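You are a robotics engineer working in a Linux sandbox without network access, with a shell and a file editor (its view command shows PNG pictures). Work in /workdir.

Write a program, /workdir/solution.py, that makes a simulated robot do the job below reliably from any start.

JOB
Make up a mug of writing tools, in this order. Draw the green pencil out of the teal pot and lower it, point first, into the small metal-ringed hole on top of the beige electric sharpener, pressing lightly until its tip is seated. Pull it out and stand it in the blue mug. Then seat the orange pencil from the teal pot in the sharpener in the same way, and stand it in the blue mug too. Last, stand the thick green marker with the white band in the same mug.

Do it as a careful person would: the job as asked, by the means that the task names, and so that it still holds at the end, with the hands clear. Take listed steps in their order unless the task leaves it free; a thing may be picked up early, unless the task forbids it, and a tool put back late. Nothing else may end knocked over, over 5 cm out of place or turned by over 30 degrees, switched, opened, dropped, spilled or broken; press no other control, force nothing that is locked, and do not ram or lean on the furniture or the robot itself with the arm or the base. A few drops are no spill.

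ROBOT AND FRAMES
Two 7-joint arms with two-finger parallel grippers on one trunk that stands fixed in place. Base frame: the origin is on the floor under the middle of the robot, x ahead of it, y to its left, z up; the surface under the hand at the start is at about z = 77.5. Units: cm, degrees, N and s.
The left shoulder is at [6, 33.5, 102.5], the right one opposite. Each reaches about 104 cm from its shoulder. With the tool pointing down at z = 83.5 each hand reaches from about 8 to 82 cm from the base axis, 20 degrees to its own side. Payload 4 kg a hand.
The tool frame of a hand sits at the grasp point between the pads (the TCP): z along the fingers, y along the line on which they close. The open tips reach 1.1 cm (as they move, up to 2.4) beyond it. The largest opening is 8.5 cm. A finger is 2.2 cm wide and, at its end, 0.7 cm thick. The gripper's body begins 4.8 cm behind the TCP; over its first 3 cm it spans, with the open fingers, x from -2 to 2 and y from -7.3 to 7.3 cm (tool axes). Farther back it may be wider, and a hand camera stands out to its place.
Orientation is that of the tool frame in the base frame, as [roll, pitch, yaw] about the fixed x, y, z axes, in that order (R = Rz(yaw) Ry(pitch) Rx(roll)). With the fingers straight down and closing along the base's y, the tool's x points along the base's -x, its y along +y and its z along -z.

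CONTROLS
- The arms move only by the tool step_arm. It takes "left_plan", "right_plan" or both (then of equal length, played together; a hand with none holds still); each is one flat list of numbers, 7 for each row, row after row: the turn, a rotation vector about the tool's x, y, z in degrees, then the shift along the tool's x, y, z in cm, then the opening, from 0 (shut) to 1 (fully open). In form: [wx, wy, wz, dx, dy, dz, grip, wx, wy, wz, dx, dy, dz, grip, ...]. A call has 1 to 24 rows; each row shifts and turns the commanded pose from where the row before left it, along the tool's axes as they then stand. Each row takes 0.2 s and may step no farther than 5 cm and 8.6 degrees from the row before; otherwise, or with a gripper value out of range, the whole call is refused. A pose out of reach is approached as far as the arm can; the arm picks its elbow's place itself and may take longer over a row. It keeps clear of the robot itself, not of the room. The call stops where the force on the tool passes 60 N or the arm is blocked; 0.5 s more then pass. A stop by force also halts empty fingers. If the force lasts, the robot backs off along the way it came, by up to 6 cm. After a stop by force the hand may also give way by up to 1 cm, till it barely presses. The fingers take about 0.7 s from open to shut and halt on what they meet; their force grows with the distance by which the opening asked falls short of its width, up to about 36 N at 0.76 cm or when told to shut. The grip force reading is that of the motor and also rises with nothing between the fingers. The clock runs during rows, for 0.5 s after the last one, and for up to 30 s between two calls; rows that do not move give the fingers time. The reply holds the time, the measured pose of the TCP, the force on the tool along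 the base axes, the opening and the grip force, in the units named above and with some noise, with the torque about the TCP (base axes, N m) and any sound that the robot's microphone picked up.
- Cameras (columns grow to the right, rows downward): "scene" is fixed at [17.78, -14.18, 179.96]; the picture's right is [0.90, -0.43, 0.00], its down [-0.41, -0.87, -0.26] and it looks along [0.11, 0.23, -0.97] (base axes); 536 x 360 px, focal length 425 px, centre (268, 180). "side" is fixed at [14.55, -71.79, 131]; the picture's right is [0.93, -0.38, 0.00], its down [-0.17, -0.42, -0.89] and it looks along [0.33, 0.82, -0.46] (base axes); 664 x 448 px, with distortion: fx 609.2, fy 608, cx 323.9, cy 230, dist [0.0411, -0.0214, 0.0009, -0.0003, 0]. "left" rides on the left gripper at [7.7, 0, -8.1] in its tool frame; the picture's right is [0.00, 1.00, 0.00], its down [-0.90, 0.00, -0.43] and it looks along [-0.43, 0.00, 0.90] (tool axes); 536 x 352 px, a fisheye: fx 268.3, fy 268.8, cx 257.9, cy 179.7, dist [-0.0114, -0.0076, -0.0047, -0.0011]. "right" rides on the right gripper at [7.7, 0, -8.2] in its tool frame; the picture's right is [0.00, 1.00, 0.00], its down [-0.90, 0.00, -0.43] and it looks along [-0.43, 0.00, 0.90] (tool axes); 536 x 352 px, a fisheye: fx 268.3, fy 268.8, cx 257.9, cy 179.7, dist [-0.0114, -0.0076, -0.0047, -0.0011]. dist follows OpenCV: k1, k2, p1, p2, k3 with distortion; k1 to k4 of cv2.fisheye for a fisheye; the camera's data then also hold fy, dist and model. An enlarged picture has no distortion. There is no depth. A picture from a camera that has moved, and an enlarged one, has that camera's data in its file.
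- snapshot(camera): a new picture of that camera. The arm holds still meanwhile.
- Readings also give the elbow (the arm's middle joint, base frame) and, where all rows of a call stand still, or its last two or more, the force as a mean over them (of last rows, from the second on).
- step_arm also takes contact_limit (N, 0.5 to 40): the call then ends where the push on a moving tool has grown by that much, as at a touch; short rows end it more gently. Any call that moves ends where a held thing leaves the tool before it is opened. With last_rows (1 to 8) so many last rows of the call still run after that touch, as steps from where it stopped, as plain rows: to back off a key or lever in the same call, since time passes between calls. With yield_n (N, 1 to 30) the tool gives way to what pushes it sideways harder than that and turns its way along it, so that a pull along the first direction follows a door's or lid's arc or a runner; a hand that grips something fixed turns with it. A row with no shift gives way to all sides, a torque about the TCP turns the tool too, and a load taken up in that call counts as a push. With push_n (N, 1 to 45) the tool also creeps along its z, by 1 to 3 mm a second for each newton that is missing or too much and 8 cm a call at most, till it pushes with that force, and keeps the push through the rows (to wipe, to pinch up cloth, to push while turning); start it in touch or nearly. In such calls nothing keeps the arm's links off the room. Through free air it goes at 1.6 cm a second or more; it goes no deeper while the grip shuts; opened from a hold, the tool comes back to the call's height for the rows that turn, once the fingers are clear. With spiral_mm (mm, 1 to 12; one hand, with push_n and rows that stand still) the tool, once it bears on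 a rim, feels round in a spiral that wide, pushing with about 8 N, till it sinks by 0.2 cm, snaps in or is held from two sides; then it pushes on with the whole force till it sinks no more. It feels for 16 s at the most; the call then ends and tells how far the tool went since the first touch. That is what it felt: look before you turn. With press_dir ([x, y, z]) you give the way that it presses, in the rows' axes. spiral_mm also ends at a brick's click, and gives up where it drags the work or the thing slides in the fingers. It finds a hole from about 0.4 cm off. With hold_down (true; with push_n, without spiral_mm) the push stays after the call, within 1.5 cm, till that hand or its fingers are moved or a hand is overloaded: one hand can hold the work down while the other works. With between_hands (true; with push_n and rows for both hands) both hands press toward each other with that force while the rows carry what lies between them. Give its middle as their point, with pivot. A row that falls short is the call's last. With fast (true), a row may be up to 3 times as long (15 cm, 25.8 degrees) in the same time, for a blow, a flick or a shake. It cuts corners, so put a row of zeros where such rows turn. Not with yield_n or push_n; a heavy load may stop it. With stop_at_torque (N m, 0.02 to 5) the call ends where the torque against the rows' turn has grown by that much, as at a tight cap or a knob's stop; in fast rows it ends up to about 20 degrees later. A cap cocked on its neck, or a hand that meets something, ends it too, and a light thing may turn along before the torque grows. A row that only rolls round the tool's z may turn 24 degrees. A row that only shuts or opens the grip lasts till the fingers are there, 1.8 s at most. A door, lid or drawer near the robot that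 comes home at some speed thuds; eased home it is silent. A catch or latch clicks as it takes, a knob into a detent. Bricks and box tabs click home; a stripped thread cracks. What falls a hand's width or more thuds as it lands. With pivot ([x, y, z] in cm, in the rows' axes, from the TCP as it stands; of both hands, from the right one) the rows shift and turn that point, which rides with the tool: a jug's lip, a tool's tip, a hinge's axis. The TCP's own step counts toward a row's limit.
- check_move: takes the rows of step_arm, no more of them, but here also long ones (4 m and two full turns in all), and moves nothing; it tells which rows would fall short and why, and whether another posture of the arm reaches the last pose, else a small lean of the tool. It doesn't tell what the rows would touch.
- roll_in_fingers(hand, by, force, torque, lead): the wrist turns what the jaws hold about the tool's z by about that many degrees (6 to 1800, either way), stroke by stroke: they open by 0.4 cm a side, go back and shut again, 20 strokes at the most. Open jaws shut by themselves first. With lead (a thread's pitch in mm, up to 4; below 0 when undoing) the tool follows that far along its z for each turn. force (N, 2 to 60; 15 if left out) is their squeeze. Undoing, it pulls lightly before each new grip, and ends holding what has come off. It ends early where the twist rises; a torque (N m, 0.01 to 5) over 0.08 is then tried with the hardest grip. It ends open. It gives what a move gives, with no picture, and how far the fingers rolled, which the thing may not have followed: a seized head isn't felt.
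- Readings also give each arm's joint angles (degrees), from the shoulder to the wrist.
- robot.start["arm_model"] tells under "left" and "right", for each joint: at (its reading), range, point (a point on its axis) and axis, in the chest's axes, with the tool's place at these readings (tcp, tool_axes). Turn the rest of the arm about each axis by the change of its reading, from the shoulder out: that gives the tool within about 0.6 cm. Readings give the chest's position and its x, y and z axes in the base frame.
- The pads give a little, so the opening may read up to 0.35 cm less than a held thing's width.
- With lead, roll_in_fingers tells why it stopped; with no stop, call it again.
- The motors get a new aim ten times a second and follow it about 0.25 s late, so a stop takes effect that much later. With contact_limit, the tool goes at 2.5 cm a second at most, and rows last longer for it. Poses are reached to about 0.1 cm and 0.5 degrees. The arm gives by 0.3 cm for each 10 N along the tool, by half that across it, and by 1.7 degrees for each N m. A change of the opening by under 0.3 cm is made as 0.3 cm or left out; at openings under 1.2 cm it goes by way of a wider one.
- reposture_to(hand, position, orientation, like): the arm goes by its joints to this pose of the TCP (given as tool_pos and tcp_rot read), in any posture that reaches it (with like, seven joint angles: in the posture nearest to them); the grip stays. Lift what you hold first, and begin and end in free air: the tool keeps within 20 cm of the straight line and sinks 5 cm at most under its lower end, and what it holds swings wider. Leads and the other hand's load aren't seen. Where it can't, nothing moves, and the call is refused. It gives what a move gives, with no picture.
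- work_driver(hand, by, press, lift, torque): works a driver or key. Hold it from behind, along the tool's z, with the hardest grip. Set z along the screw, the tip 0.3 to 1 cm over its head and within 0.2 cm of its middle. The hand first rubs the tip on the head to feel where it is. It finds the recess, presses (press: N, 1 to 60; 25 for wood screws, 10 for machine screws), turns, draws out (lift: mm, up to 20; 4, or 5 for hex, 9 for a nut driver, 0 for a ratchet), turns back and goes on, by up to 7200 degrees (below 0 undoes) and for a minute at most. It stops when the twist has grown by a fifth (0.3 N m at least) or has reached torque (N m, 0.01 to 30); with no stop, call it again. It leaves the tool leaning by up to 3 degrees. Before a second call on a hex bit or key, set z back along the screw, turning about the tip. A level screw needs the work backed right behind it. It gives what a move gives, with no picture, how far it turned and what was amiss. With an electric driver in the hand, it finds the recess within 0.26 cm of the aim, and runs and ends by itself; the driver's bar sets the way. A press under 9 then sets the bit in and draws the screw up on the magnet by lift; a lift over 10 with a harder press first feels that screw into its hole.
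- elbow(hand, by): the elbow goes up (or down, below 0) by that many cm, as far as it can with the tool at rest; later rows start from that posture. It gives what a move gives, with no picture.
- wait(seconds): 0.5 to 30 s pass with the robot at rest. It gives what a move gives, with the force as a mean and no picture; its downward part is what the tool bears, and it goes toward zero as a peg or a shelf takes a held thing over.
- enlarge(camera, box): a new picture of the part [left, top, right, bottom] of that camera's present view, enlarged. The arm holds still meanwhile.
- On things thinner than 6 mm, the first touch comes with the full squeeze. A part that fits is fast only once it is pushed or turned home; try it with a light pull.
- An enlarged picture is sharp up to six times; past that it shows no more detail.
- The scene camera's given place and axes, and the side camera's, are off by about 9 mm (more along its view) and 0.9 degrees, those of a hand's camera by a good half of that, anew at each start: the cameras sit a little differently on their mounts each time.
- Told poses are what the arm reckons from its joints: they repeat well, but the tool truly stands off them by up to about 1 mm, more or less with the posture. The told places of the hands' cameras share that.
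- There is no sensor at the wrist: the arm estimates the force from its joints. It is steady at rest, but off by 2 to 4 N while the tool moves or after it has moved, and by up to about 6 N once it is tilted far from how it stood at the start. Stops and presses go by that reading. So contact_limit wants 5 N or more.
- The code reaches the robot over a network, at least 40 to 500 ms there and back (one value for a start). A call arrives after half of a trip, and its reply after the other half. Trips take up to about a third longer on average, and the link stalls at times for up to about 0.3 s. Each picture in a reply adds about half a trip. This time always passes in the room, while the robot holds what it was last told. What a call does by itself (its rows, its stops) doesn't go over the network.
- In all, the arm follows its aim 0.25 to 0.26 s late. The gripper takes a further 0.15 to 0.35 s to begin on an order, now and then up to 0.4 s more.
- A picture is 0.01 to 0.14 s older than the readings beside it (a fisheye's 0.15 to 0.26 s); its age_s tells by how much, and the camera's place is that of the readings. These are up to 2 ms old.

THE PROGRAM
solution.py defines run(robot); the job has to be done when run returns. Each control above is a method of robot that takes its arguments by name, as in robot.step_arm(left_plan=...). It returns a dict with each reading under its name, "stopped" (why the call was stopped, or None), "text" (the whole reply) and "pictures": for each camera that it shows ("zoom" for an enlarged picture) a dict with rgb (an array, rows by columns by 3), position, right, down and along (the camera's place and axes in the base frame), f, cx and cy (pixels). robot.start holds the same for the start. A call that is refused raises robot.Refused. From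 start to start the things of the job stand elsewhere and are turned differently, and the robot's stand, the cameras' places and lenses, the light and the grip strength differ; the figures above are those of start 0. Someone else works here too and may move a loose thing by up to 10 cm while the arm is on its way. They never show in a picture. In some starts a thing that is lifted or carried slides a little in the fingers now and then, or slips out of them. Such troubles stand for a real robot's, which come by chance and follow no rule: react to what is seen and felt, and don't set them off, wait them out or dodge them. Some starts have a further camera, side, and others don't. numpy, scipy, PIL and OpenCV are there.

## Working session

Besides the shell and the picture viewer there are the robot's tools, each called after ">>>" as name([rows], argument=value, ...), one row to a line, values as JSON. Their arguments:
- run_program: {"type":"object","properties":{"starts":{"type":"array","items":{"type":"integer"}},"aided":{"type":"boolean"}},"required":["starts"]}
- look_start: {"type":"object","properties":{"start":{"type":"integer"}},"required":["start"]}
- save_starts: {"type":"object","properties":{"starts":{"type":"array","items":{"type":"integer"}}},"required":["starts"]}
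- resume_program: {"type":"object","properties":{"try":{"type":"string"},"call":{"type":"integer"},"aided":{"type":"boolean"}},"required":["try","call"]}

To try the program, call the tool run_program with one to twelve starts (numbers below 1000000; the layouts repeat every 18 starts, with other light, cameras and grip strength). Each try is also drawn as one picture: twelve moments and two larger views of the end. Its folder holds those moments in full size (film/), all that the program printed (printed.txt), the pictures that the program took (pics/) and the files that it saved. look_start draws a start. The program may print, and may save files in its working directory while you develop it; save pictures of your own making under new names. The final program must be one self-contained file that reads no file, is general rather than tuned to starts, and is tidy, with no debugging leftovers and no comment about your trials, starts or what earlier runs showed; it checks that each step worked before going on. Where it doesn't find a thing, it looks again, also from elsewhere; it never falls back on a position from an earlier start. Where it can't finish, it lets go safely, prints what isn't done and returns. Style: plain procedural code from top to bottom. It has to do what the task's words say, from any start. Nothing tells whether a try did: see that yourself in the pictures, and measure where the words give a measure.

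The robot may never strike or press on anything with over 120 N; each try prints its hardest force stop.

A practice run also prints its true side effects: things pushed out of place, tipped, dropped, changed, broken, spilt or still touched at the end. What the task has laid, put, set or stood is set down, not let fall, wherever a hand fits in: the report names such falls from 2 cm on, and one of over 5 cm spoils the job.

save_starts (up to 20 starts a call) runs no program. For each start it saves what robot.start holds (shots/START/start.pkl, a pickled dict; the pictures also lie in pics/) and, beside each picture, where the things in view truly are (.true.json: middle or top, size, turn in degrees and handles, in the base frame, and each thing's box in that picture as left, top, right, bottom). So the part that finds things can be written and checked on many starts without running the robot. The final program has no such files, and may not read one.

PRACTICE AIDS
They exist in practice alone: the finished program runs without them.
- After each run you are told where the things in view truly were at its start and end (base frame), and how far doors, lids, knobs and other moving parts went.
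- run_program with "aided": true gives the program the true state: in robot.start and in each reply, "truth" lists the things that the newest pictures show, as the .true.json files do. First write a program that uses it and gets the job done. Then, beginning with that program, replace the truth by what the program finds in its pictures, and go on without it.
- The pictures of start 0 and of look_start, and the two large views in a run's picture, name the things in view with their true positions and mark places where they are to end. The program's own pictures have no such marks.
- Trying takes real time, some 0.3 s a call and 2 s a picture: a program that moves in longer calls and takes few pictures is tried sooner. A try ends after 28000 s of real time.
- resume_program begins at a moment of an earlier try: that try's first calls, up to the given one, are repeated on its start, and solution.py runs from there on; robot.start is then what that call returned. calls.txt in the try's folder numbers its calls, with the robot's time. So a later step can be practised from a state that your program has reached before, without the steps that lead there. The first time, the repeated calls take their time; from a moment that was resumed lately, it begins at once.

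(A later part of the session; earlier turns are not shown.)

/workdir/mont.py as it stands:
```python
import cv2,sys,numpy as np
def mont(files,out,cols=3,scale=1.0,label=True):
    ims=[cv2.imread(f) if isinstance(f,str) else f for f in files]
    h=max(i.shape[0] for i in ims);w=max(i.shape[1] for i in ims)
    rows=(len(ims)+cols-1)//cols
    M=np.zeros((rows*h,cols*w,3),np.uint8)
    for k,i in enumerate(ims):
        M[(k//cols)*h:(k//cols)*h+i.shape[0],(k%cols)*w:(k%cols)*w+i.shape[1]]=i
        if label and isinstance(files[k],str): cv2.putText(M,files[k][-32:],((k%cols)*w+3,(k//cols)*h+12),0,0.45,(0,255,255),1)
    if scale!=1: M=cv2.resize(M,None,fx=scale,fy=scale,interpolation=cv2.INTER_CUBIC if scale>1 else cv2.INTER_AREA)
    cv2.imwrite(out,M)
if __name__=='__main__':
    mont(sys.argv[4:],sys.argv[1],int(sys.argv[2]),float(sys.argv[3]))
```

```bash
cd /workdir; cut -c1-900 runs/002_start0/printed.txt | grep -v "^left_\|^right_\|^chest" | head -60; cat runs/002_start0/calls.txt | cut -c1-150; ls runs/002_start0/pics runs/002_start0
```

```text
{'stopped': None, 'text': 'every row is in reach', 'every row is in reach': '', 'pictures': {}}
clock: 1.1
right joints allow a turn about the tool's z of: [330.0, -70.0]
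{'stopped': None, 'pictures': {}} ['stopped', 'text', 'clock', 'left_tool_pos', 'left_tcp_rot', 'left_wrist_force', 'left_ft_torque', 'left_width', 'left_finger_force', 'left_joint angles', 'left_elbow', 'right_tool_pos', 'right_tcp_rot', 'right_wrist_force', 'right_ft_torque', 'right_width', 'right_finger_force', 'right_joint angles', 'right_elbow', "right joints allow a turn about the tool's z of", 'chest position', 'chest axes', 'pictures']
move right [38, -14, 115] -> [37.98, -13.96, 114.97] [-179.8, -10.1, -179.7] [3.2, 17.9, -35.5, 70.3, 4.4, 103.1, 142.9] [18.59, -33.0, 142.6] [0.8, 2.6, 0.3] None 1.1 1.2086615562438965
taken
{'stopped': None, 'pictures': {'right': {'position': array([ 31.85, -13.95, 124.32]), 'right': array([-0.007 ,  1.    , -0.0044]), 'down': array([0.964 , 0.008 , 0.2657]), 'along': array([ 0.2657, -0.0023, -0.9641]), 'f': 268.3, 'cx': 257.9, 'cy': 179.7, 'fy': 268.8, 'dist': array([-0.0114, -0.0076, -0.0047, -0.0011]), 'model': 'fisheye', 'age_s': 0.169, 'rgb': (352, 536, 3)}}} ['stopped', 'text', 'taken', 'pictures']
3.12 times; it has an f, cx and cy of its own
{'stopped': None, 'pictures': {'zoom': {'position': array([ 31.87, -13.97, 124.33]), 'right': array([-0.0064,  1.    , -0.004 ]), 'down': array([0.9641, 0.0073, 0.2654]), 'along': array([ 0.2654, -0.0021, -0.9641]), 'f': 837.0, 'cx': 25.2, 'cy': 285.7, 'age_s': 0.18, 'rgb': (536, 536, 3)}}} ['stopped', 'text', '3.12 times; it has an f, cx and cy of its own', 'pictures']
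0.47 times; it has an f, cx and cy of its own
{'stopped': None, 'pictures': {'zoom': {'position': array([ 31.88, -13.98, 124.33]), 'right': array([-0.0062,  1.    , -0.0038]), 'down': array([0.9642, 0.0071, 0.2653]), 'along': array([ 0.2653, -0.002 , -0.9642]), 'f': 124.9, 'cx': 267.8, 'cy': 267.8, 'age_s': 0.177, 'rgb': (536, 536, 3)}}} ['stopped', 'text', '0.47 times; it has an f, cx and cy of its own', 'pictures']
4.00 times; it has an f, cx and cy of its own
{'stopped': None, 'pictures': {'zoom': {'position': array([ 17.78, -14.18, 179.96]), 'right': array([ 0.904 , -0.4275,  0.    ]), 'down': array([-0.4133, -0.8741, -0.2553]), 'along': array([ 0.1091,  0.2308, -0.9669]), 'f': 1699.5, 'cx': -536.0, 'cy': 280.0, 'age_s': 0.097, 'rgb': (360, 536, 3)}}} ['stopped', 'text', '4.00 times; it has an f, cx and cy of its own', 'pictures']
move left [35, 30, 112] -> [34.98, 30.05, 112.07] [-179.7, -9.6, 179.9] [-19.8, 5.1, -26.9, 88.8, 0.9, 96.1, 172.9] [9.12, 34.69, 144.42] [1.2, -0.4, 0.5] None 3.9 2.130077362060547
clock: 16.6
{'stopped': None, 'pictures': {}} ['stopped', 'text', 'clock', 'left_tool_pos', 'left_tcp_rot', 'left_wrist_force', 'left_ft_torque', 'left_width', 'left_finger_force', 'left_joint angles', 'left_elbow', 'right_tool_pos', 'right_tcp_rot', 'right_wrist_force', 'right_ft_torque', 'right_width', 'right_finger_force', 'right_joint angles', 'right_elbow', 'chest position', 'chest axes', 'pictures']
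rep right [41, -12, 108] -> [41.0, -11.97, 108.06] [-179.8, 31.9, -80.0] [-29.4, 16.6, -47.6, 95.3, -20.7, 70.6, -90.1] [15.71, -39.31, 142.9] [-1.2, 0.6, 1.2] None 16.6
move right [43, -9, 100] -> [42.96, -8.98, 99.89] [179.8, 32.0, -80.0] [-20.5, 25.4, -44.4, 100.7, -17.1, 56.0, -91.0] [22.28, -39.89, 140.69] [-0.5, -0.6, 1.6] None 18.0 1.3980960845947266
move right [43, -9, 112] -> [43.01, -9.04, 112.1] [180.0, 31.9, -80.0] [-22.0, 18.5, -45.9, 85.0, -18.6, 75.8, -98.0] [17.69, -38.51, 142.49] [0.7, 0.7, -0.5] None 19.9 1.6873462200164795
move right [60, -6, 110] -> [60.02, -5.93, 109.98] [-179.9, 32.0, -109.7] [-4.9, 29.8, -32.2, 70.1, -9.4, 62.7, -127.9] [26.5, -35.41, 139.19] [-1.4, -0.3, 0.5] None 21.9 1.868837833404541
move right [75, -3, 105] -> [74.91, -3.06, 104.91] [179.7, 32.0, -120.5] [7.0, 49.9, -23.6, 40.3, -3.0, 67.3, -138.5] [37.89, -29.72, 129.8] [-0.2, 0.7, 1.2] None 23.7 1.7676053047180176
move left [60, 8, 100] -> [60.09, 8.26, 99.88] [179.7, 24.8, 169.9] [11.1, 28.4, -27.0, 86.9, 30.5, 47.6, 140.3] [25.51, 29.79, 139.6] [0.2, -1.2, 1.0] None 27.9 3.336939811706543
move left [62, 8, 100] -> [61.95, 7.94, 100.04] [179.7, 30.1, 149.8] [-2.7, 30.0, -38.4, 90.3, 28.2, 37.3, 165.0] [26.59, 34.6, 139.11] [1.2, -0.7, 1.3] None 29.4 1.238847017288208
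move left [45, 45, 115] -> [44.98, 44.93, 114.89] [180.0, -0.3, -139.8] [-34.9, 14.8, -24.7, 71.9, 6.0, 94.8, 151.2] [14.17, 39.48, 143.19] [1.5, -1.0, 0.6] None 34.0 4.053210020065308
move right [50, 0, 110] -> [49.97, -0.05, 110.07] [-179.8, 32.0, -99.8] [-3.4, 23.2, -38.5, 81.3, -11.3, 59.2, -125.9] [22.11, -34.59, 141.31] [-1.1, 1.5, 0.9] None 36.4 2.4369239807128906
move right [30, 20, 110] -> [29.97, 19.94, 110.05] [179.7, 39.9, -75.2] [18.7, 26.6, -47.0, 84.3, -12.3, 49.0, -126.8] [23.7, -27.82, 140.3] [0.3, 1.0, 0.1] None 39.0 2.4257307052612305
move right [28, 31, 105] -> [28.08, 30.95, 105.14] [179.8, 40.1, -75.1] [37.5, 37.5, -38.8, 74.2, -4.2, 43.1, -136.4] [26.5, -18.1, 136.1] [-0.4, 0.9, 0.1] None 41.4 2.283705472946167
move right [28, 31, 105] -> [27.81, 31.02, 104.96] [-179.9, 40.1, -99.9] [58.2, 27.5, -14.2, 84.5, -1.7, 29.3, -167.3] [16.59, -16.9, 139.91] [-0.8, 1.3, 0.5] None 43.2 1.5211479663848877
move right [35, 45, 105] -> [35.18, 45.07, 104.96] [-180.0, 49.8, -99.8] [62.1, 45.3, -7.0, 58.4, -14.0, 28.9, -155.4] [20.41, -6.91, 132.2] [0.2, 0.5, 0.9] None 45.0 1.7837848663330078
clock: 46.2
{'stopped': None, 'pictures': {}} ['stopped', 'text', 'clock', 'left_tool_pos', 'left_tcp_rot', 'left_wrist_force', 'left_mean force', 'left_ft_torque', 'left_width', 'left_finger_force', 'left_joint angles', 'left_elbow', 'right_tool_pos', 'right_tcp_rot', 'right_wrist_force', 'right_mean force', 'right_ft_torque', 'right_width', 'right_finger_force', 'right_joint angles', 'right_elbow', 'chest position', 'chest axes', 'pictures']
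1 0.1 s check_move
2 1.1 s step_arm
3 1.3 s snapshot
4 1.5 s enlarge
5 1.7 s enlarge
6 1.9 s enlarge
7 3.9 s step_arm
8 4.0 s snapshot
9 16.6 s reposture_to
10 16.7 s snapshot
11 18.0 s step_arm
12 18.1 s snapshot
13 19.9 s step_arm
14 21.9 s step_arm
15 23.7 s step_arm
16 23.8 s snapshot
17 24.0 s enlarge
18 27.9 s step_arm
19 28.1 s snapshot
20 29.4 s step_arm
21 29.5 s snapshot
22 34.0 s step_arm
23 36.4 s step_arm
24 39.0 s step_arm
25 41.4 s step_arm
26 41.6 s snapshot
27 43.2 s step_arm
28 45.0 s step_arm
29 46.2 s wait
runs/002_start0:
calls.txt
film
film.png
pics
printed.txt
solution.py

runs/002_start0/pics:
000_left.json
000_left.png
000_right.json
000_right.png
000_scene.json
000_scene.png
000_side.json
000_side.png
003_right.json
003_right.png
004_zoom.json
004_zoom.png
005_zoom.json
005_zoom.png
006_zoom.json
006_zoom.png
008_left.json
008_left.png
011_right.json
011_right.png
013_right.json
013_right.png
018_right.json
018_right.png
019_zoom.json
019_zoom.png
022_left.json
022_left.png
024_left.json
024_left.png
031_right.json
031_right.png
```

View /workdir/runs/002_start0/film.png

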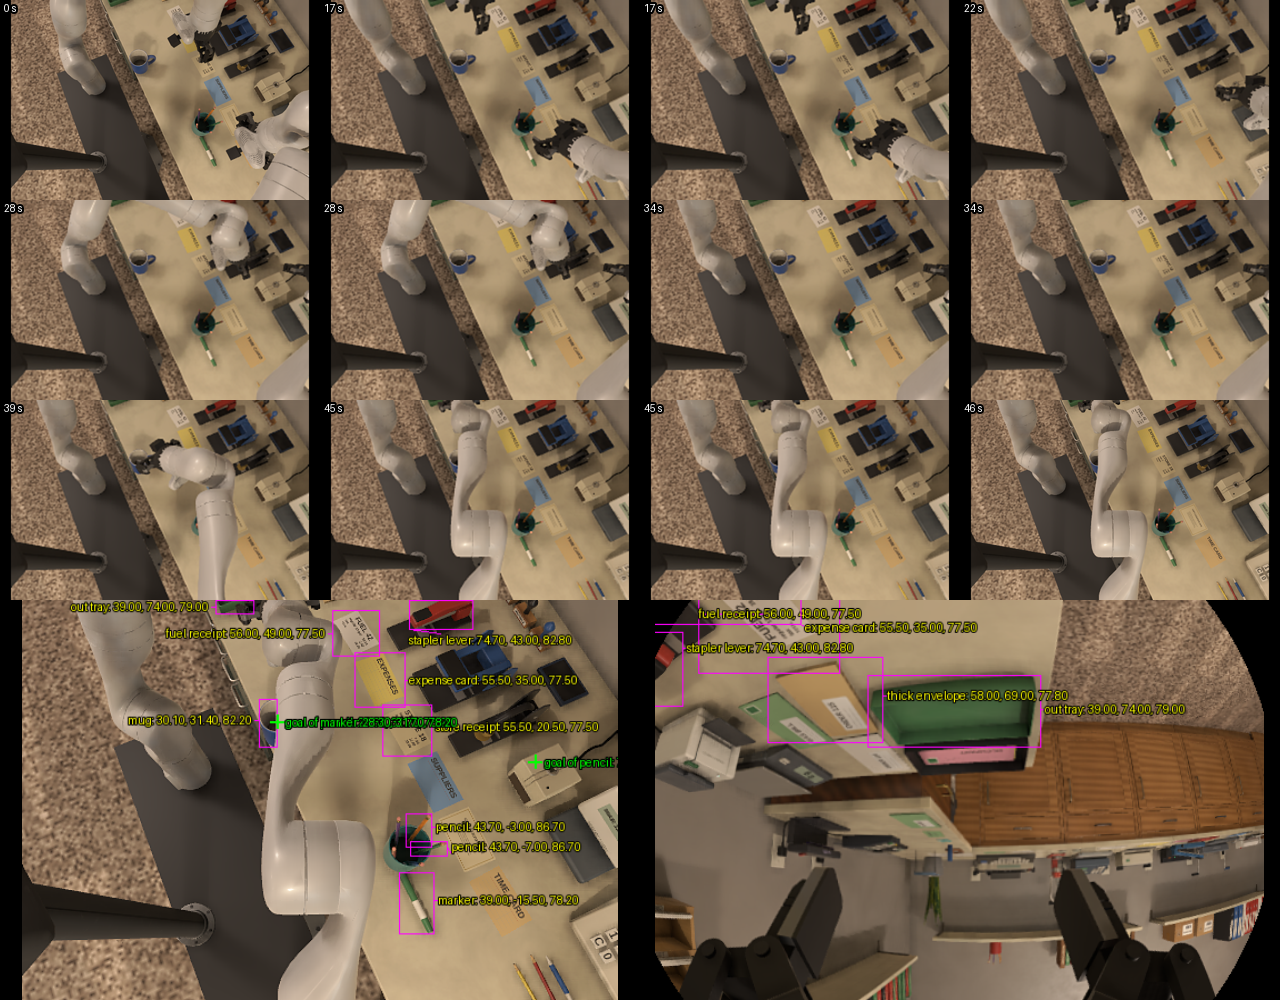

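```bash
cd /workdir; P=runs/002_start0/pics; python3 mont.py v/a.png 3 1 $P/003_right.png $P/008_left.png $P/011_right.png $P/013_right.png $P/018_right.png $P/022_left.png $P/024_left.png $P/031_right.png $P/006_zoom.png;  python3 mont.py v/b.png 3 1 $P/004_zoom.png $P/005_zoom.png $P/019_zoom.png; cat $P/019_zoom.json
```

```text
{"position": [69.49, -12.48, 107.69], "right": [-0.8628, 0.5056, 0.0027], "down": [0.273, 0.4612, 0.8442], "along": [0.4256, 0.7291, -0.5359], "f": 1061.7, "cx": 267.3, "cy": 860.4, "age_s": 0.18}
```

View /workdir/v/a.png

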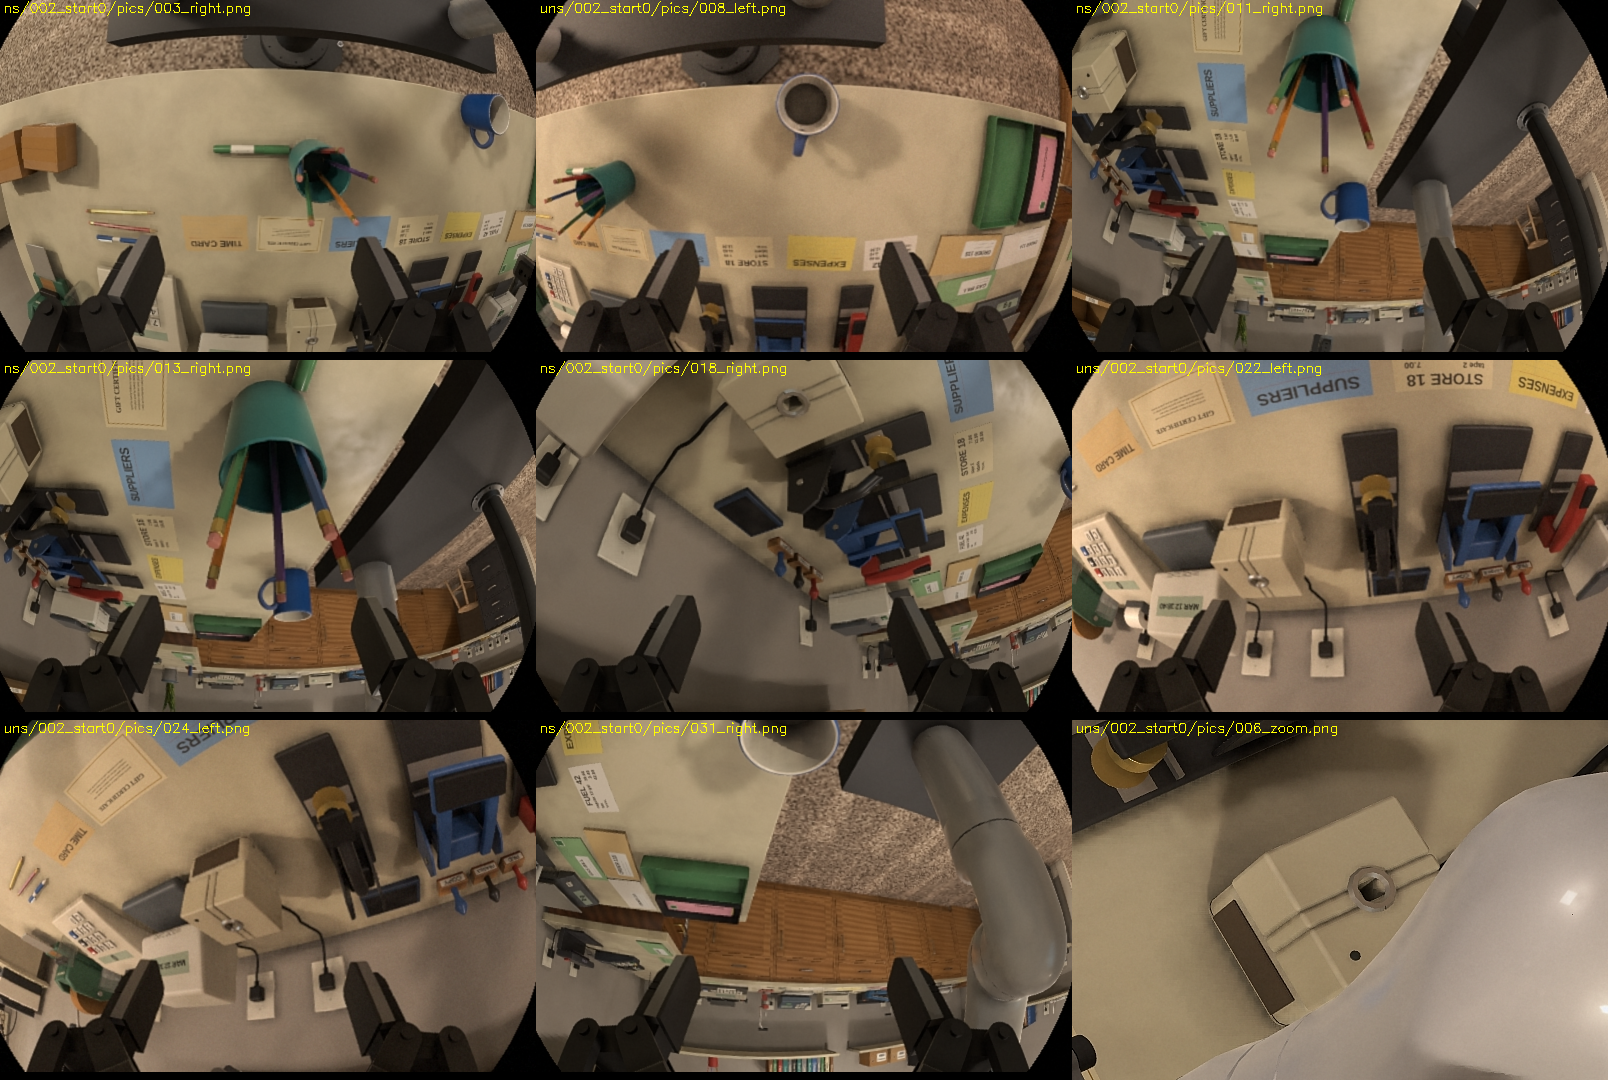

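View /workdir/v/b.png

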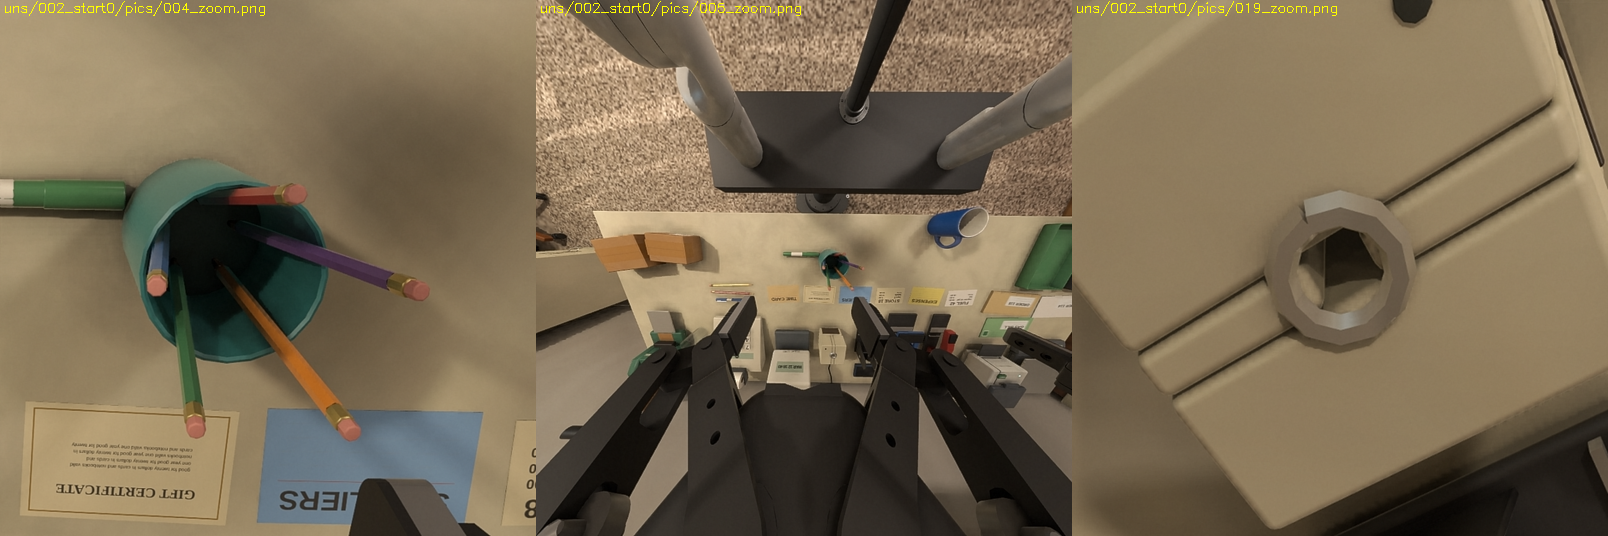

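```bash
cd /workdir; cat > solution.py <<'E'
import numpy as np, cv2, time, pickle
from scipy.spatial.transform import Rotation as Rot
UP=np.array([0,0,1.])
now={};grip={'left':1.0,'right':1.0};mount={};LOG=[]
def unit(v): return np.asarray(v,float)/np.linalg.norm(v)
def heading(a): return np.array([np.cos(np.radians(a)),np.sin(np.radians(a)),0])
def ori(az,tilt):
    z=heading(az)*np.sin(np.radians(tilt))-UP*np.cos(np.radians(tilt));y=heading(az+90)
    return np.c_[np.cross(y,z),y,z]
def turn_onto(a,b):
    c=np.cross(a,b);s=np.linalg.norm(c)
    return Rot.from_rotvec(c/max(s,1e-9)*np.arctan2(s,a@b)).as_matrix()
def pose(h): return np.array(now[h+'_tool_pos']),Rot.from_euler('xyz',now[h+'_tcp_rot'],degrees=True).as_matrix()
def path_rows(P,Q,p,R,g,extra=0,step=3.0,turn=7.5):
    swing=Rot.from_matrix(turn_onto(Q[:,2],R[:,2])).as_rotvec()
    tw=Rot.from_matrix((Rot.from_rotvec(swing).as_matrix()@Q).T@R).as_rotvec()[2]
    tw-=extra*np.sign(tw)*2*np.pi
    n=int(max(1,np.ceil(np.linalg.norm(p-P)/step),np.ceil(np.degrees(np.hypot(np.linalg.norm(swing),tw))/turn)))
    F=[Rot.from_rotvec(swing*i/n).as_matrix()@Q@Rot.from_rotvec([0,0,tw*i/n]).as_matrix() for i in range(n+1)]
    return [[*Rot.from_matrix(a.T@b).as_rotvec(degrees=True),*(a.T@(p-P)/n),g] for a,b in zip(F,F[1:])]
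def flat(rows): return [float(x) for r in rows for x in r]
def play(robot,h,rows,**kw):
    for i in range(0,len(rows),24):
        r=robot.step_arm(**{h+'_plan':flat(rows[i:i+24])},**kw);now.update(r)
        if r['stopped']: print('STOP',r['stopped']);break
    print('  at',h,now[h+'_tool_pos'],now[h+'_tcp_rot'],now[h+'_joint angles'],now[h+'_wrist_force'],now[h+'_width'],now['clock'],[l for l in r['text'].split('\n') if not l.startswith(('left','right','chest','clock'))])
    return r['stopped']
def move(robot,h,p,R=None,step=3.0,**kw):
    P,Q=pose(h);R=Q if R is None else R;p=np.array(p,float)
    extra=0
    if np.degrees(Rot.from_matrix(Q.T@R).magnitude())>60:
        for extra in (0,1):
            t=robot.check_move(**{h+'_plan':flat(path_rows(P,Q,p,R,grip[h],extra,20,30))})['text']
            print('check',extra,t)
            if 'every row' in t: break
        else: extra=0
    return play(robot,h,path_rows(P,Q,p,R,grip[h],extra,step),**kw)
def fingers(robot,h,g):
    grip[h]=g;play(robot,h,[[0,0,0,0,0,0,g]]*2)
def camera(h):
    P,Q=pose(h);c=dict(mount[h]);c['position']=P+Q@c['position']
    for k in('right','down','along'): c[k]=Q@c[k]
    return c
def project(c,X):
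    X=np.asarray(X,float)-c['position'];x,y,z=X@c['right'],X@c['down'],np.maximum(X@c['along'],1e-3)
    x=x/z;y=y/z
    if c.get('model')=='fisheye':
        r=np.hypot(x,y)+1e-9;t=np.arctan(r);k=c['dist'];s=t*(1+k[0]*t**2+k[1]*t**4+k[2]*t**6+k[3]*t**8)/r;x=x*s;y=y*s
    return np.stack([c['cx']+c['f']*x,c['cy']+c.get('fy',c['f'])*y],-1)
def zoom(robot,h,pts,margin,tag):
    c=camera(h);pts=np.atleast_2d(pts);uv=project(c,pts);m=margin*c['f']/np.linalg.norm(pts-c['position'],axis=1)[:,None]
    H,W=c['rgb'].shape[:2]
    box=np.r_[np.clip((uv-m).min(0),0,[W-20,H-20]),np.clip((uv+m).max(0),20,[W,H])]
    r=robot.enlarge(camera=h,box=[int(b) for b in box])
    LOG.append((tag,h,r['pictures']['zoom'],r.get('truth'),pose(h)));return r
def snap(robot,h,tag):
    r=robot.snapshot(camera=h);LOG.append((tag,h,r['pictures'][h],r.get('truth'),pose(h)));return r
def settle(robot): now.update(robot.wait(seconds=0.5))
def aim(target,az,tilt,dist,h):
    R=ori(az,tilt);c=mount[h]
    return np.asarray(target)-dist*(R@c['along'])-R@c['position'],R
def run(robot):
    try: job(robot)
    finally: pickle.dump(LOG,open('log.pkl','wb'))
def job(robot):
    now.update(robot.start)
    for h in grip:
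        P,Q=pose(h);c=dict(robot.start['pictures'][h]);c['position']=Q.T@(c['position']-P)
        for k in('right','down','along'): c[k]=Q.T@c[k]
        mount[h]=c
    T=[]
    def add(t):
        T.extend(t['things'] if isinstance(t,dict) else t)
    add(robot.start['truth'])
    H='right';L='left'
    park=([45,62,118],ori(50,0))
    move(robot,L,[38,25,122],ori(0,-5));settle(robot);add(snap(robot,L,'survey')['truth'])
    zoom(robot,L,[[20,0,80],[50,50,80],[20,50,80],[50,0,80]],0,'survey')
    move(robot,H,[42,-18,122],ori(0,0));settle(robot);add(snap(robot,H,'survey')['truth'])
    add(zoom(robot,H,[[60,-20,87],[85,15,87],[85,-20,87],[60,15,87]],0,'surveyback')['truth'])
    move(robot,L,*park)
    g=lambda n:[t for t in T if t['name']==n][-1]
    pot=np.array(g('teal pencil pot')['centre']);hole=np.array(g('pencil sharpener hole')['top'])+[0,0,5];mug=np.array(g('mug blue')['top'])
    marker=np.array(g('marker')['centre'])
    print(pot,hole,mug,marker)
    for name,th,lean in(('green',-36,40),('orange',36,160)):
        c=pot+[0,0,10]
        for az,tilt in((100,-8),(100,-42),(60,-5),(150,-8)):
            move(robot,H,*aim(c,az,tilt,26,H));settle(robot);zoom(robot,H,c,9,'pot')
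        up=heading(th)*np.sin(np.radians(10.2))+UP*np.cos(np.radians(10.2))
        mid=pot+heading(th)*3.35;mid[2]=86.75
        tcp=mid+up*(8.8-2.8);R=turn_onto(UP,up)@ori(100,32)
        fingers(robot,H,0.45)
        move(robot,H,tcp+up*9,R);settle(robot);zoom(robot,H,[tcp+up*3,tcp-up*6],5,'pre')
        move(robot,H,tcp+up*2-R[:,2]*5,R);settle(robot);zoom(robot,H,[tcp+up*3,tcp-up*6],3,'pre2')
        move(robot,H,tcp,R,1.0);settle(robot);snap(robot,H,'at')
        fingers(robot,H,0)
        P,Q=pose(H);d=Q.T@-up;tip=Q.T@(mid-up*8.8-P)
        move(robot,H,tcp+up*14,R,2);settle(robot)
        def held(h,tag,m=2):
            P,Q=pose(H);r=zoom(robot,h,[P+Q@tip,P+Q@(tip-d*12)],m,tag)
            print(tag,'expect',np.round(P+Q@(tip-d*8.8),2),[t for t in (r['truth']['things'] if isinstance(r['truth'],dict) else r['truth']) if t['name'] in('pencil','marker') and np.linalg.norm(np.array(t['centre'])-(P+Q@(tip-d*8.8)))<4])
        held(H,'lifted')
        R=ori(60,32);R=turn_onto(R@d,-UP)@R
        move(robot,H,hole+[0,0,5]-R@tip,R)
        move(robot,L,*aim(hole+[0,0,5],-28,35,33,L));settle(robot)
        held(H,'held');held(L,'held');zoom(robot,H,hole,5,'hole');zoom(robot,L,hole,5,'hole');snap(robot,L,'holeL')
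        move(robot,H,hole+[0,0,1.5]-R@tip,R);settle(robot)
        held(H,'held');held(L,'held');zoom(robot,H,hole,4,'hole');zoom(robot,L,hole,4,'hole')
        move(robot,H,hole+[0,0,-4]-R@tip,R,0.3,contact_limit=5);settle(robot)
        print('force',now['right_mean force'])
        for k in range(8):
            st=move(robot,H,pose(H)[0]-[0,0,0.25],None,0.08,contact_limit=5);settle(robot)
            P,Q=pose(H);print('tip',P+Q@tip,'force',now['right_mean force'])
            if st or now['right_mean force'][2]>4: break
        held(L,'seated');held(H,'seated')
        move(robot,H,hole+[0,0,5]-R@tip,R,1.5);settle(robot);held(H,'out')
        move(robot,L,*park)
        up=heading(lean)*np.sin(np.radians(12))+UP*np.cos(np.radians(12))
        R=ori(100,32);R=turn_onto(R@d,-up)@R
        foot=mug+heading(lean)*1.2
        move(robot,H,pose(H)[0]+[-10,0,6])
        move(robot,H,foot+up*20-R@tip,R);settle(robot);zoom(robot,H,mug+[0,0,6],9,'mug');snap(robot,H,'mugn')
        move(robot,H,foot+up*11-R@tip,R);settle(robot);zoom(robot,H,mug+[0,0,6],8,'mug')
        move(robot,H,foot+up*1-R@tip,R,1.5)
        move(robot,H,foot-up*0.6-R@tip,R,0.1,contact_limit=5);settle(robot)
        P,Q=pose(H);print('tip',P+Q@tip,'force',now['right_mean force'])
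        move(robot,H,P+up*0.1)
        fingers(robot,H,0.3)
        move(robot,H,P+up*10-Q[:,2]*3,None,1.5)
        fingers(robot,H,1)
        c=mug+[0,0,13]
        for az,tilt in((100,0),(130,5),(100,20)):
            move(robot,H,*aim(c,az,tilt,26,H));settle(robot);r=zoom(robot,H,c,10,'inmug')
        print(r['truth'])
        move(robot,H,[45,0,115],ori(100,0))
    move(robot,H,*aim(marker,100,-10,38,H));settle(robot);zoom(robot,H,marker,12,'marker')
    R=ori(90,45)@np.diag([-1,-1,1.]);tcp=marker+[0,-5-0.9,0];tcp[2]=80.1
    move(robot,H,tcp+[0,0,25],R)
    fingers(robot,H,0.5)
    move(robot,H,tcp+[0,0,6],R);settle(robot);zoom(robot,H,marker,8,'marker');snap(robot,H,'markern')
    move(robot,H,tcp,R,0.5,contact_limit=6);settle(robot)
    fingers(robot,H,0)
    P,Q=pose(H);d=Q.T@[0,1,0];tip=Q.T@(marker+[0,6.5,0]-P)
    move(robot,H,tcp+[0,-2,1],R,1)
    move(robot,H,tcp+[0,-6,28],R);settle(robot);held(H,'mlifted')
    R=ori(90,45)
    move(robot,H,[48,-15,110],R)
    R=ori(60,45);R=turn_onto(R@d,-UP)@R
    move(robot,H,hole+[-5,0,7]-R@tip,R)
    move(robot,L,*aim(hole+[-5,0,10],-28,35,33,L));settle(robot)
    held(H,'mheld');held(L,'mheld')
    move(robot,L,*park)
    lean=280;az=100
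    if np.linalg.norm((mug-pot)[:2])<24: az=160
    up=heading(lean)*np.sin(np.radians(10))+UP*np.cos(np.radians(10))
    R=ori(az,45);R=turn_onto(R@d,-up)@R
    foot=mug+heading(lean)*1.0
    move(robot,H,pose(H)[0]+[-10,0,6])
    move(robot,H,foot+up*21-R@tip,R);settle(robot);zoom(robot,H,mug+[0,0,6],9,'mug');snap(robot,H,'mugn')
    move(robot,H,foot+up*11-R@tip,R);settle(robot);zoom(robot,H,mug+[0,0,6],8,'mug')
    move(robot,H,foot+up*1-R@tip,R,1.5)
    move(robot,H,foot-up*0.6-R@tip,R,0.1,contact_limit=5);settle(robot)
    P,Q=pose(H);print('tip',P+Q@tip,'force',now['right_mean force'])
    move(robot,H,P+up*0.1)
    fingers(robot,H,0.35)
    move(robot,H,P+up*8-Q[:,2]*3,None,1.5)
    move(robot,H,pose(H)[0]+[0,0,10])
    fingers(robot,H,1)
    c=mug+[0,0,13]
    for az,tilt in((100,0),(130,5),(100,20)):
        move(robot,H,*aim(c,az,tilt,26,H));settle(robot);r=zoom(robot,H,c,10,'inmug')
    print(r['truth'])
E
```

```text
(no output)
```

>>> run_program(starts=[0], aided=true)

```text
start 0: the program ran to its end; ended at 307 s after 234 calls; force stops 0; side effects: none; picture: runs/003_start0/film.png
truly, at the start (base frame, cm): pencil middle [43.7, -7.0, 86.7], turned -36.0 degrees; pencil sharpener hole top [75.0, -3.0, 82.5], turned -90.0 degrees; mug blue top [28.3, 31.7, 78.2], turned -10.0 degrees; pencil middle [43.7, -3.0, 86.7], turned 36.0 degrees; marker middle [39.0, -15.5, 78.2], turned 180.0 degrees; pencil middle [40.0, -8.2, 86.7], turned -108.0 degrees; pencil middle [37.6, -5.0, 86.7], turned 180.0 degrees; pencil middle [40.0, -1.8, 86.7], turned 108.0 degrees; teal pencil pot middle [41.0, -5.0, 82.5], turned 180.0 degrees; store receipt middle [55.5, 20.5, 77.5], turned -88.0 degrees; mug middle [30.1, 31.4, 82.2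], turned -10.0 degrees; index card middle [55.5, 6.5, 77.5], turned -90.0 degrees; time card middle [55.5, -22.5, 77.5], turned -87.0 degrees; gift certificate middle [55.5, -8.0, 77.5], turned -92.0 degrees; expense card middle [55.5, 35.0, 77.5], turned -93.0 degrees; seal embosser lever middle [74.1, 12.0, 83.8], turned to -0.0 degrees (shut 0.0, open 11.0)
truly, at the end (base frame, cm): pencil middle [30.3, 33.9, 86.7], turned -27.0 degrees; mug blue top [28.2, 31.7, 78.2], turned -11.0 degrees; pencil middle [25.3, 32.6, 86.9], turned 41.0 degrees; marker middle [28.3, 29.3, 84.7], turned 136.0 degrees; mug middle [30.0, 31.3, 82.2], turned -11.0 degrees; pencil middle [40.0, -1.8, 86.7], turned 108.0 degrees; pencil middle [37.7, -5.0, 86.7], turned 180.0 degrees; store receipt middle [55.5, 20.5, 77.5], turned -88.0 degrees; pencil middle [40.0, -8.2, 86.7], turned -108.0 degrees; teal pencil pot middle [41.0, -5.0, 82.5], turned 180.0 degrees; expense card middle [55.5, 35.0, 77.5], turned -93.0 degrees; index card middle [55.5, 6.5, 77.5], turned -90.0 degrees; out tray middle [39.0, 74.0, 79.0], turned 0.0 degrees; thick envelope middle [58.0, 69.0, 77.8], turned -94.0 degrees; fuel receipt middle [56.0, 49.0, 77.5], turned -86.0 degrees
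truly, parts that move: seal embosser lever turns from 0 (shut) to 11 (open) degrees: -0 at the start, -0 to -0 on the way, -0 at the end; hole punch lever turns from 0 (shut) to 11 (open) degrees: -0 at the start, -0 to -0 on the way, -0 at the end; adding machine clear key slides from 0 (shut) to 3 (open) mm: -0 at the start, -0 to -0 on the way, -0 at the end; adding machine zero key slides from 0 (shut) to 3 (open) mm: -0 at the start, -0 to -0 on the way, -0 at the end
[]
  at right [29.75, 22.81, 109.73] [-179.3, 55.2, -79.7] [79.7, 22.6, 44.6, 100.2, -80.6, 59.8, -77.6] [-0.7, -0.4, -0.9] 8.52 297.0 []
  at right [28.93, 28.1, 106.69] [-179.8, 1.5, -79.9] [71.8, 58.9, 49.4, 6.4, -47.4, 115.5, -146.5] [-0.5, 1.2, 0.4] 8.52 299.5 []
  at right [31.37, 28.01, 106.11] [-179.9, 4.9, -50.0] [67.7, 59.5, 46.5, 6.0, -49.0, 114.2, -115.0] [-1.9, 1.2, -1.1] 8.52 302.3 []
  at right [29.8, 23.3, 104.48] [179.9, 20.3, -80.2] [88.9, 37.5, 55.7, 70.1, -48.5, 77.8, -115.6] [-1.5, -0.8, 0.3] 8.52 305.6 []
[{'name': 'pencil', 'centre': [30.3, 33.9, 86.7], 'size': [0.8, 0.7, 17.6], 'yaw': -27.0, 'tilt': 17, 'foot_top_z': [78.2, 95.2]}, {'name': 'mug blue', 'top': [28.2, 31.7, 78.2], 'size': [5.1, 5.1], 'yaw': -11.0}, {'name': 'pencil', 'centre': [25.3, 32.6, 86.9], 'size': [0.8, 0.7, 17.6], 'yaw': 41.0, 'tilt': 12, 'foot_top_z': [78.2, 95.6]}, {'name': 'marker', 'centre': [28.3, 29.3, 84.7], 'size': [1.6, 1.4, 13.0], 'yaw': 136.0, 'tilt': 169, 'foot_top_z': [78.1, 91.3]}, {'name': 'mug', 'centre': [30.0, 31.3, 82.2], 'size': [11.6, 7.8, 9.5], 'yaw': -11.0, 'tilt': 0, 'foot_top_z': [77.5, 87.0], 'handles': [[35.3, 30.3, 83.0]]}, {'name': 'pencil', 'centre': [40.0, -1.8, 86.7], 'size': [0.8, 0.7, 17.6], 'yaw': 108.0, 'tilt': 10, 'foot_top_z': [78.0, 95.5]}, {'name': 'pencil', 'centre':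 [37.7, -5.0, 86.7], 'size': [0.8, 0.7, 17.6], 'yaw': 180.0, 'tilt': 10, 'foot_top_z': [78.0, 95.5]}, {'name': 'store receipt', 'centre': [55.5, 20.5, 77.5], 'size': [11.0, 7.0, 0.1], 'yaw': -88.0, 'tilt': 0, 'foot_top_z': [77.5, 77.6]}, {'name': 'pencil', 'centre': [40.0, -8.2, 86.7], 'size': [0.8, 0.7, 17.6], 'yaw': -108.0, 'tilt': 10, 'foot_top_z': [78.0, 95.5]}, {'name': 'teal pencil pot', 'centre': [41.0, -5.0, 82.5], 'size': [8.4, 8.0, 10.0], 'yaw': 180.0, 'tilt': 0, 'foot_top_z': [77.5, 87.5]}, {'name': 'expense card', 'centre': [55.5, 35.0, 77.5], 'size': [12.7, 7.6, 0.1], 'yaw': -93.0, 'tilt': 0, 'foot_top_z': [77.5, 77.6]}, {'name': 'index card', 'centre': [55.5, 6.5, 77.5], 'size': [12.7, 7.6, 0.1], 'yaw': -90.0, 'tilt': 0, 'foot_top_z': [77.5, 77.6]}, {'name': 'out tray', 'centre': [39.0, 74.0, 79.0], 'size': [23.0, 13.0, 3.0], 'yaw': 0.0, 'tilt': 0, 'foot_top_z': [77.5, 80.5]}, {'name': 'thick envelope', 'centre': [58.0, 69.0, 77.8], 'size': [19.0, 9.8, 0.7], 'yaw': -94.0, 'tilt': 0, 'foot_top_z': [77.5, 78.2]}, {'name': 'fuel receipt', 'centre': [56.0, 49.0, 77.5], 'size': [11.0, 7.0, 0.1], 'yaw': -86.0, 'tilt': 0, 'foot_top_z': [77.5, 77.6]}]
```

```bash
cd /workdir; ls runs runs/003_start0; grep -v "^\[{" runs/003_start0/printed.txt | cut -c1-260 | grep -n "STOP\|tip\|force\|check\|expect\|\['" | head -70
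```

```text
runs:
002_start0
003_start0

runs/003_start0:
calls.txt
film
film.png
log.pkl
pics
printed.txt
solution.py
5:check 0 right hand would fall short: row 4 (row 4: joint 6, 7 at its end (1 is at the shoulder); short by 3.9 cm and 22.0 degrees; another posture of the arm reaches the last pose)
6:check 1 every row is in reach
10:check 0 every row is in reach
13:check 0 every row is in reach
19:lifted expect [ 45.73  -8.32 100.55] [{'name': 'pencil', 'centre': [45.6, -8.4, 100.5], 'size': [0.8, 0.7, 17.6], 'yaw': -33.0, 'tilt': 10, 'foot_top_z': [91.8, 109.3]}]
21:check 0 every row is in reach
23:held expect [ 74.95  -2.91 101.34] [{'name': 'pencil', 'centre': [74.8, -3.0, 101.2], 'size': [0.8, 0.7, 17.6], 'yaw': -73.0, 'tilt': 1, 'foot_top_z': [92.4, 110.1]}]
24:held expect [ 74.95  -2.91 101.34] [{'name': 'pencil', 'centre': [74.8, -3.0, 101.2], 'size': [0.8, 0.7, 17.6], 'yaw': -73.0, 'tilt': 1, 'foot_top_z': [92.4, 110.1]}]
26:held expect [75.   -3.01 97.79] [{'name': 'pencil', 'centre': [74.9, -3.1, 97.7], 'size': [0.8, 0.7, 17.6], 'yaw': -73.0, 'tilt': 1, 'foot_top_z': [88.9, 106.5]}]
27:held expect [75.   -3.01 97.79] [{'name': 'pencil', 'centre': [74.9, -3.1, 97.7], 'size': [0.8, 0.7, 17.6], 'yaw': -73.0, 'tilt': 1, 'foot_top_z': [88.9, 106.5]}]
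28:STOP stopped in row 8 (right hand): the force on the tool changed by as much as was asked; the commanded pose now lies on the row's line, as far along as the tool got
29:  at right [74.95, -3.09, 102.41] [179.8, 31.9, -120.0] [27.1, 50.5, 37.1, 45.9, -55.8, 74.2, -117.5] [0.1, 0.0, 0.4] 0.72 63.1 ["stopped in row 8 (right hand): the force on the tool changed by as much as was asked; the commanded pose now lies on the row's lin
30:force [0.13, 0.07, 0.27]
32:tip [75.02623286 -3.03110134 87.58407375] force [-0.05, -0.12, 2.59]
34:tip [75.02623286 -3.01110134 87.57407375] force [-0.61, -0.66, 5.52]
35:seated expect [75.01 -3.02 96.37] [{'name': 'pencil', 'centre': [74.9, -3.1, 96.3], 'size': [0.8, 0.7, 17.6], 'yaw': -72.0, 'tilt': 1, 'foot_top_z': [87.5, 105.1]}]
36:seated expect [75.01 -3.02 96.37] [{'name': 'pencil', 'centre': [74.9, -3.1, 96.3], 'size': [0.8, 0.7, 17.6], 'yaw': -72.0, 'tilt': 1, 'foot_top_z': [87.5, 105.1]}]
38:out expect [ 75.01  -2.96 100.81] [{'name': 'pencil', 'centre': [74.9, -3.0, 100.7], 'size': [0.8, 0.7, 17.6], 'yaw': -72.0, 'tilt': 1, 'foot_top_z': [91.9, 109.5]}]
39:check 0 every row is in reach
45:STOP stopped in row 13 (right hand): the force on the tool changed by as much as was asked; the commanded pose now lies on the row's line, as far along as the tool got
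46:  at right [31.62, 34.28, 92.78] [168.3, 25.3, -85.9] [71.4, 54.6, 32.7, 52.8, -54.6, 72.8, -121.7] [-0.4, 0.9, 1.3] 0.68 94.1 ["stopped in row 13 (right hand): the force on the tool changed by as much as was asked; the commanded pose now lies on the row's lin
47:tip [29.22698159 32.37445168 78.27034076] force [-0.7, 1.11, 0.97]
59:check 0 every row is in reach
62:check 0 every row is in reach
68:lifted expect [ 45.78  -1.59 100.62] [{'name': 'pencil', 'centre': [45.7, -1.7, 100.6], 'size': [0.8, 0.7, 17.6], 'yaw': 43.0, 'tilt': 10, 'foot_top_z': [91.9, 109.4]}]
70:check 0 every row is in reach
72:held expect [ 74.97  -3.02 101.39] [{'name': 'pencil', 'centre': [74.8, -3.1, 101.3], 'size': [0.8, 0.7, 17.6], 'yaw': 3.0, 'tilt': 0, 'foot_top_z': [92.5, 110.1]}]
73:held expect [ 74.97  -3.02 101.39] [{'name': 'pencil', 'centre': [74.8, -3.1, 101.3], 'size': [0.8, 0.7, 17.6], 'yaw': 3.0, 'tilt': 0, 'foot_top_z': [92.5, 110.1]}]
75:held expect [75.06 -3.   97.78] [{'name': 'pencil', 'centre': [74.9, -3.1, 97.7], 'size': [0.8, 0.7, 17.6], 'yaw': 3.0, 'tilt': 0, 'foot_top_z': [88.9, 106.5]}]
76:held expect [75.06 -3.   97.78] [{'name': 'pencil', 'centre': [74.9, -3.0, 97.7], 'size': [0.8, 0.7, 17.6], 'yaw': 3.0, 'tilt': 0, 'foot_top_z': [88.9, 106.5]}]
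78:force [0.16, 1.8, -1.57]
80:tip [75.09687229 -2.94781265 83.41155169] force [-0.47, 2.14, -1.65]
82:tip [75.09399314 -2.97011999 83.13162065] force [-0.47, 1.4, -1.01]
84:tip [75.13687229 -2.96781265 82.98155169] force [-0.53, 0.58, -0.74]
86:tip [75.12399314 -2.99011999 82.66162065] force [-0.99, 0.48, -1.19]
88:tip [75.08687229 -2.98781265 82.58155169] force [-0.9, -0.04, 2.18]
90:tip [75.10867066 -2.98633059 82.58164642] force [-1.06, -0.14, 5.34]
91:seated expect [75.08 -2.99 91.38] [{'name': 'pencil', 'centre': [74.9, -3.0, 91.3], 'size': [0.8, 0.7, 17.6], 'yaw': 2.0, 'tilt': 0, 'foot_top_z': [82.5, 100.1]}]
92:seated expect [75.08 -2.99 91.38] [{'name': 'pencil', 'centre': [74.9, -3.0, 91.3], 'size': [0.8, 0.7, 17.6], 'yaw': 2.0, 'tilt': 0, 'foot_top_z': [82.5, 100.1]}]
94:out expect [ 74.99  -2.96 100.92] [{'name': 'pencil', 'centre': [74.8, -3.0, 100.7], 'size': [0.8, 0.7, 17.6], 'yaw': 0.0, 'tilt': 0, 'foot_top_z': [91.9, 109.5]}]
95:check 0 every row is in reach
101:STOP stopped in row 13 (right hand): the force on the tool changed by as much as was asked; the commanded pose now lies on the row's line, as far along as the tool got
102:  at right [24.21, 33.18, 92.87] [-168.4, 25.3, -74.4] [95.0, 43.3, 40.2, 80.0, -47.4, 43.9, -117.5] [0.2, 1.4, 0.6] 0.68 204.5 ["stopped in row 13 (right hand): the force on the tool changed by as much as was asked; the commanded pose now lies on the row's li
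103:tip [27.17454259 32.06984442 78.45719318] force [-0.53, 1.5, 0.42]
113:check 0 every row is in reach
121:mlifted expect [ 38.76 -23.71 106.13] [{'name': 'marker', 'centre': [38.8, -21.5, 106.0], 'size': [1.6, 1.4, 13.0], 'yaw': -177.0, 'tilt': 91, 'foot_top_z': [104.8, 107.2]}]
122:check 0 every row is in reach
125:check 0 every row is in reach
127:mheld expect [ 69.92  -2.95 103.22] [{'name': 'marker', 'centre': [69.8, -2.9, 100.8], 'size': [1.6, 1.4, 13.0], 'yaw': 40.0, 'tilt': 179, 'foot_top_z': [94.3, 107.3]}]
128:mheld expect [ 69.92  -2.95 103.22] [{'name': 'marker', 'centre': [69.8, -2.9, 100.8], 'size': [1.6, 1.4, 13.0], 'yaw': 40.0, 'tilt': 179, 'foot_top_z': [94.3, 107.3]}]
129:check 0 every row is in reach
135:STOP stopped in row 15 (right hand): the force on the tool changed by as much as was asked; the commanded pose now lies on the row's line, as far along as the tool got
136:  at right [29.09, 26.74, 90.23] [-179.2, 55.2, -79.5] [76.2, 45.1, 37.2, 108.2, -109.6, 61.3, -47.5] [0.6, -0.3, 0.6] 1.48 287.4 ["stopped in row 15 (right hand): the force on the tool changed by as much as was asked; the commanded pose now lies on the row's 
137:tip [28.40451924 30.67238189 78.36235053] force [0.7, -0.01, 0.27]
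```

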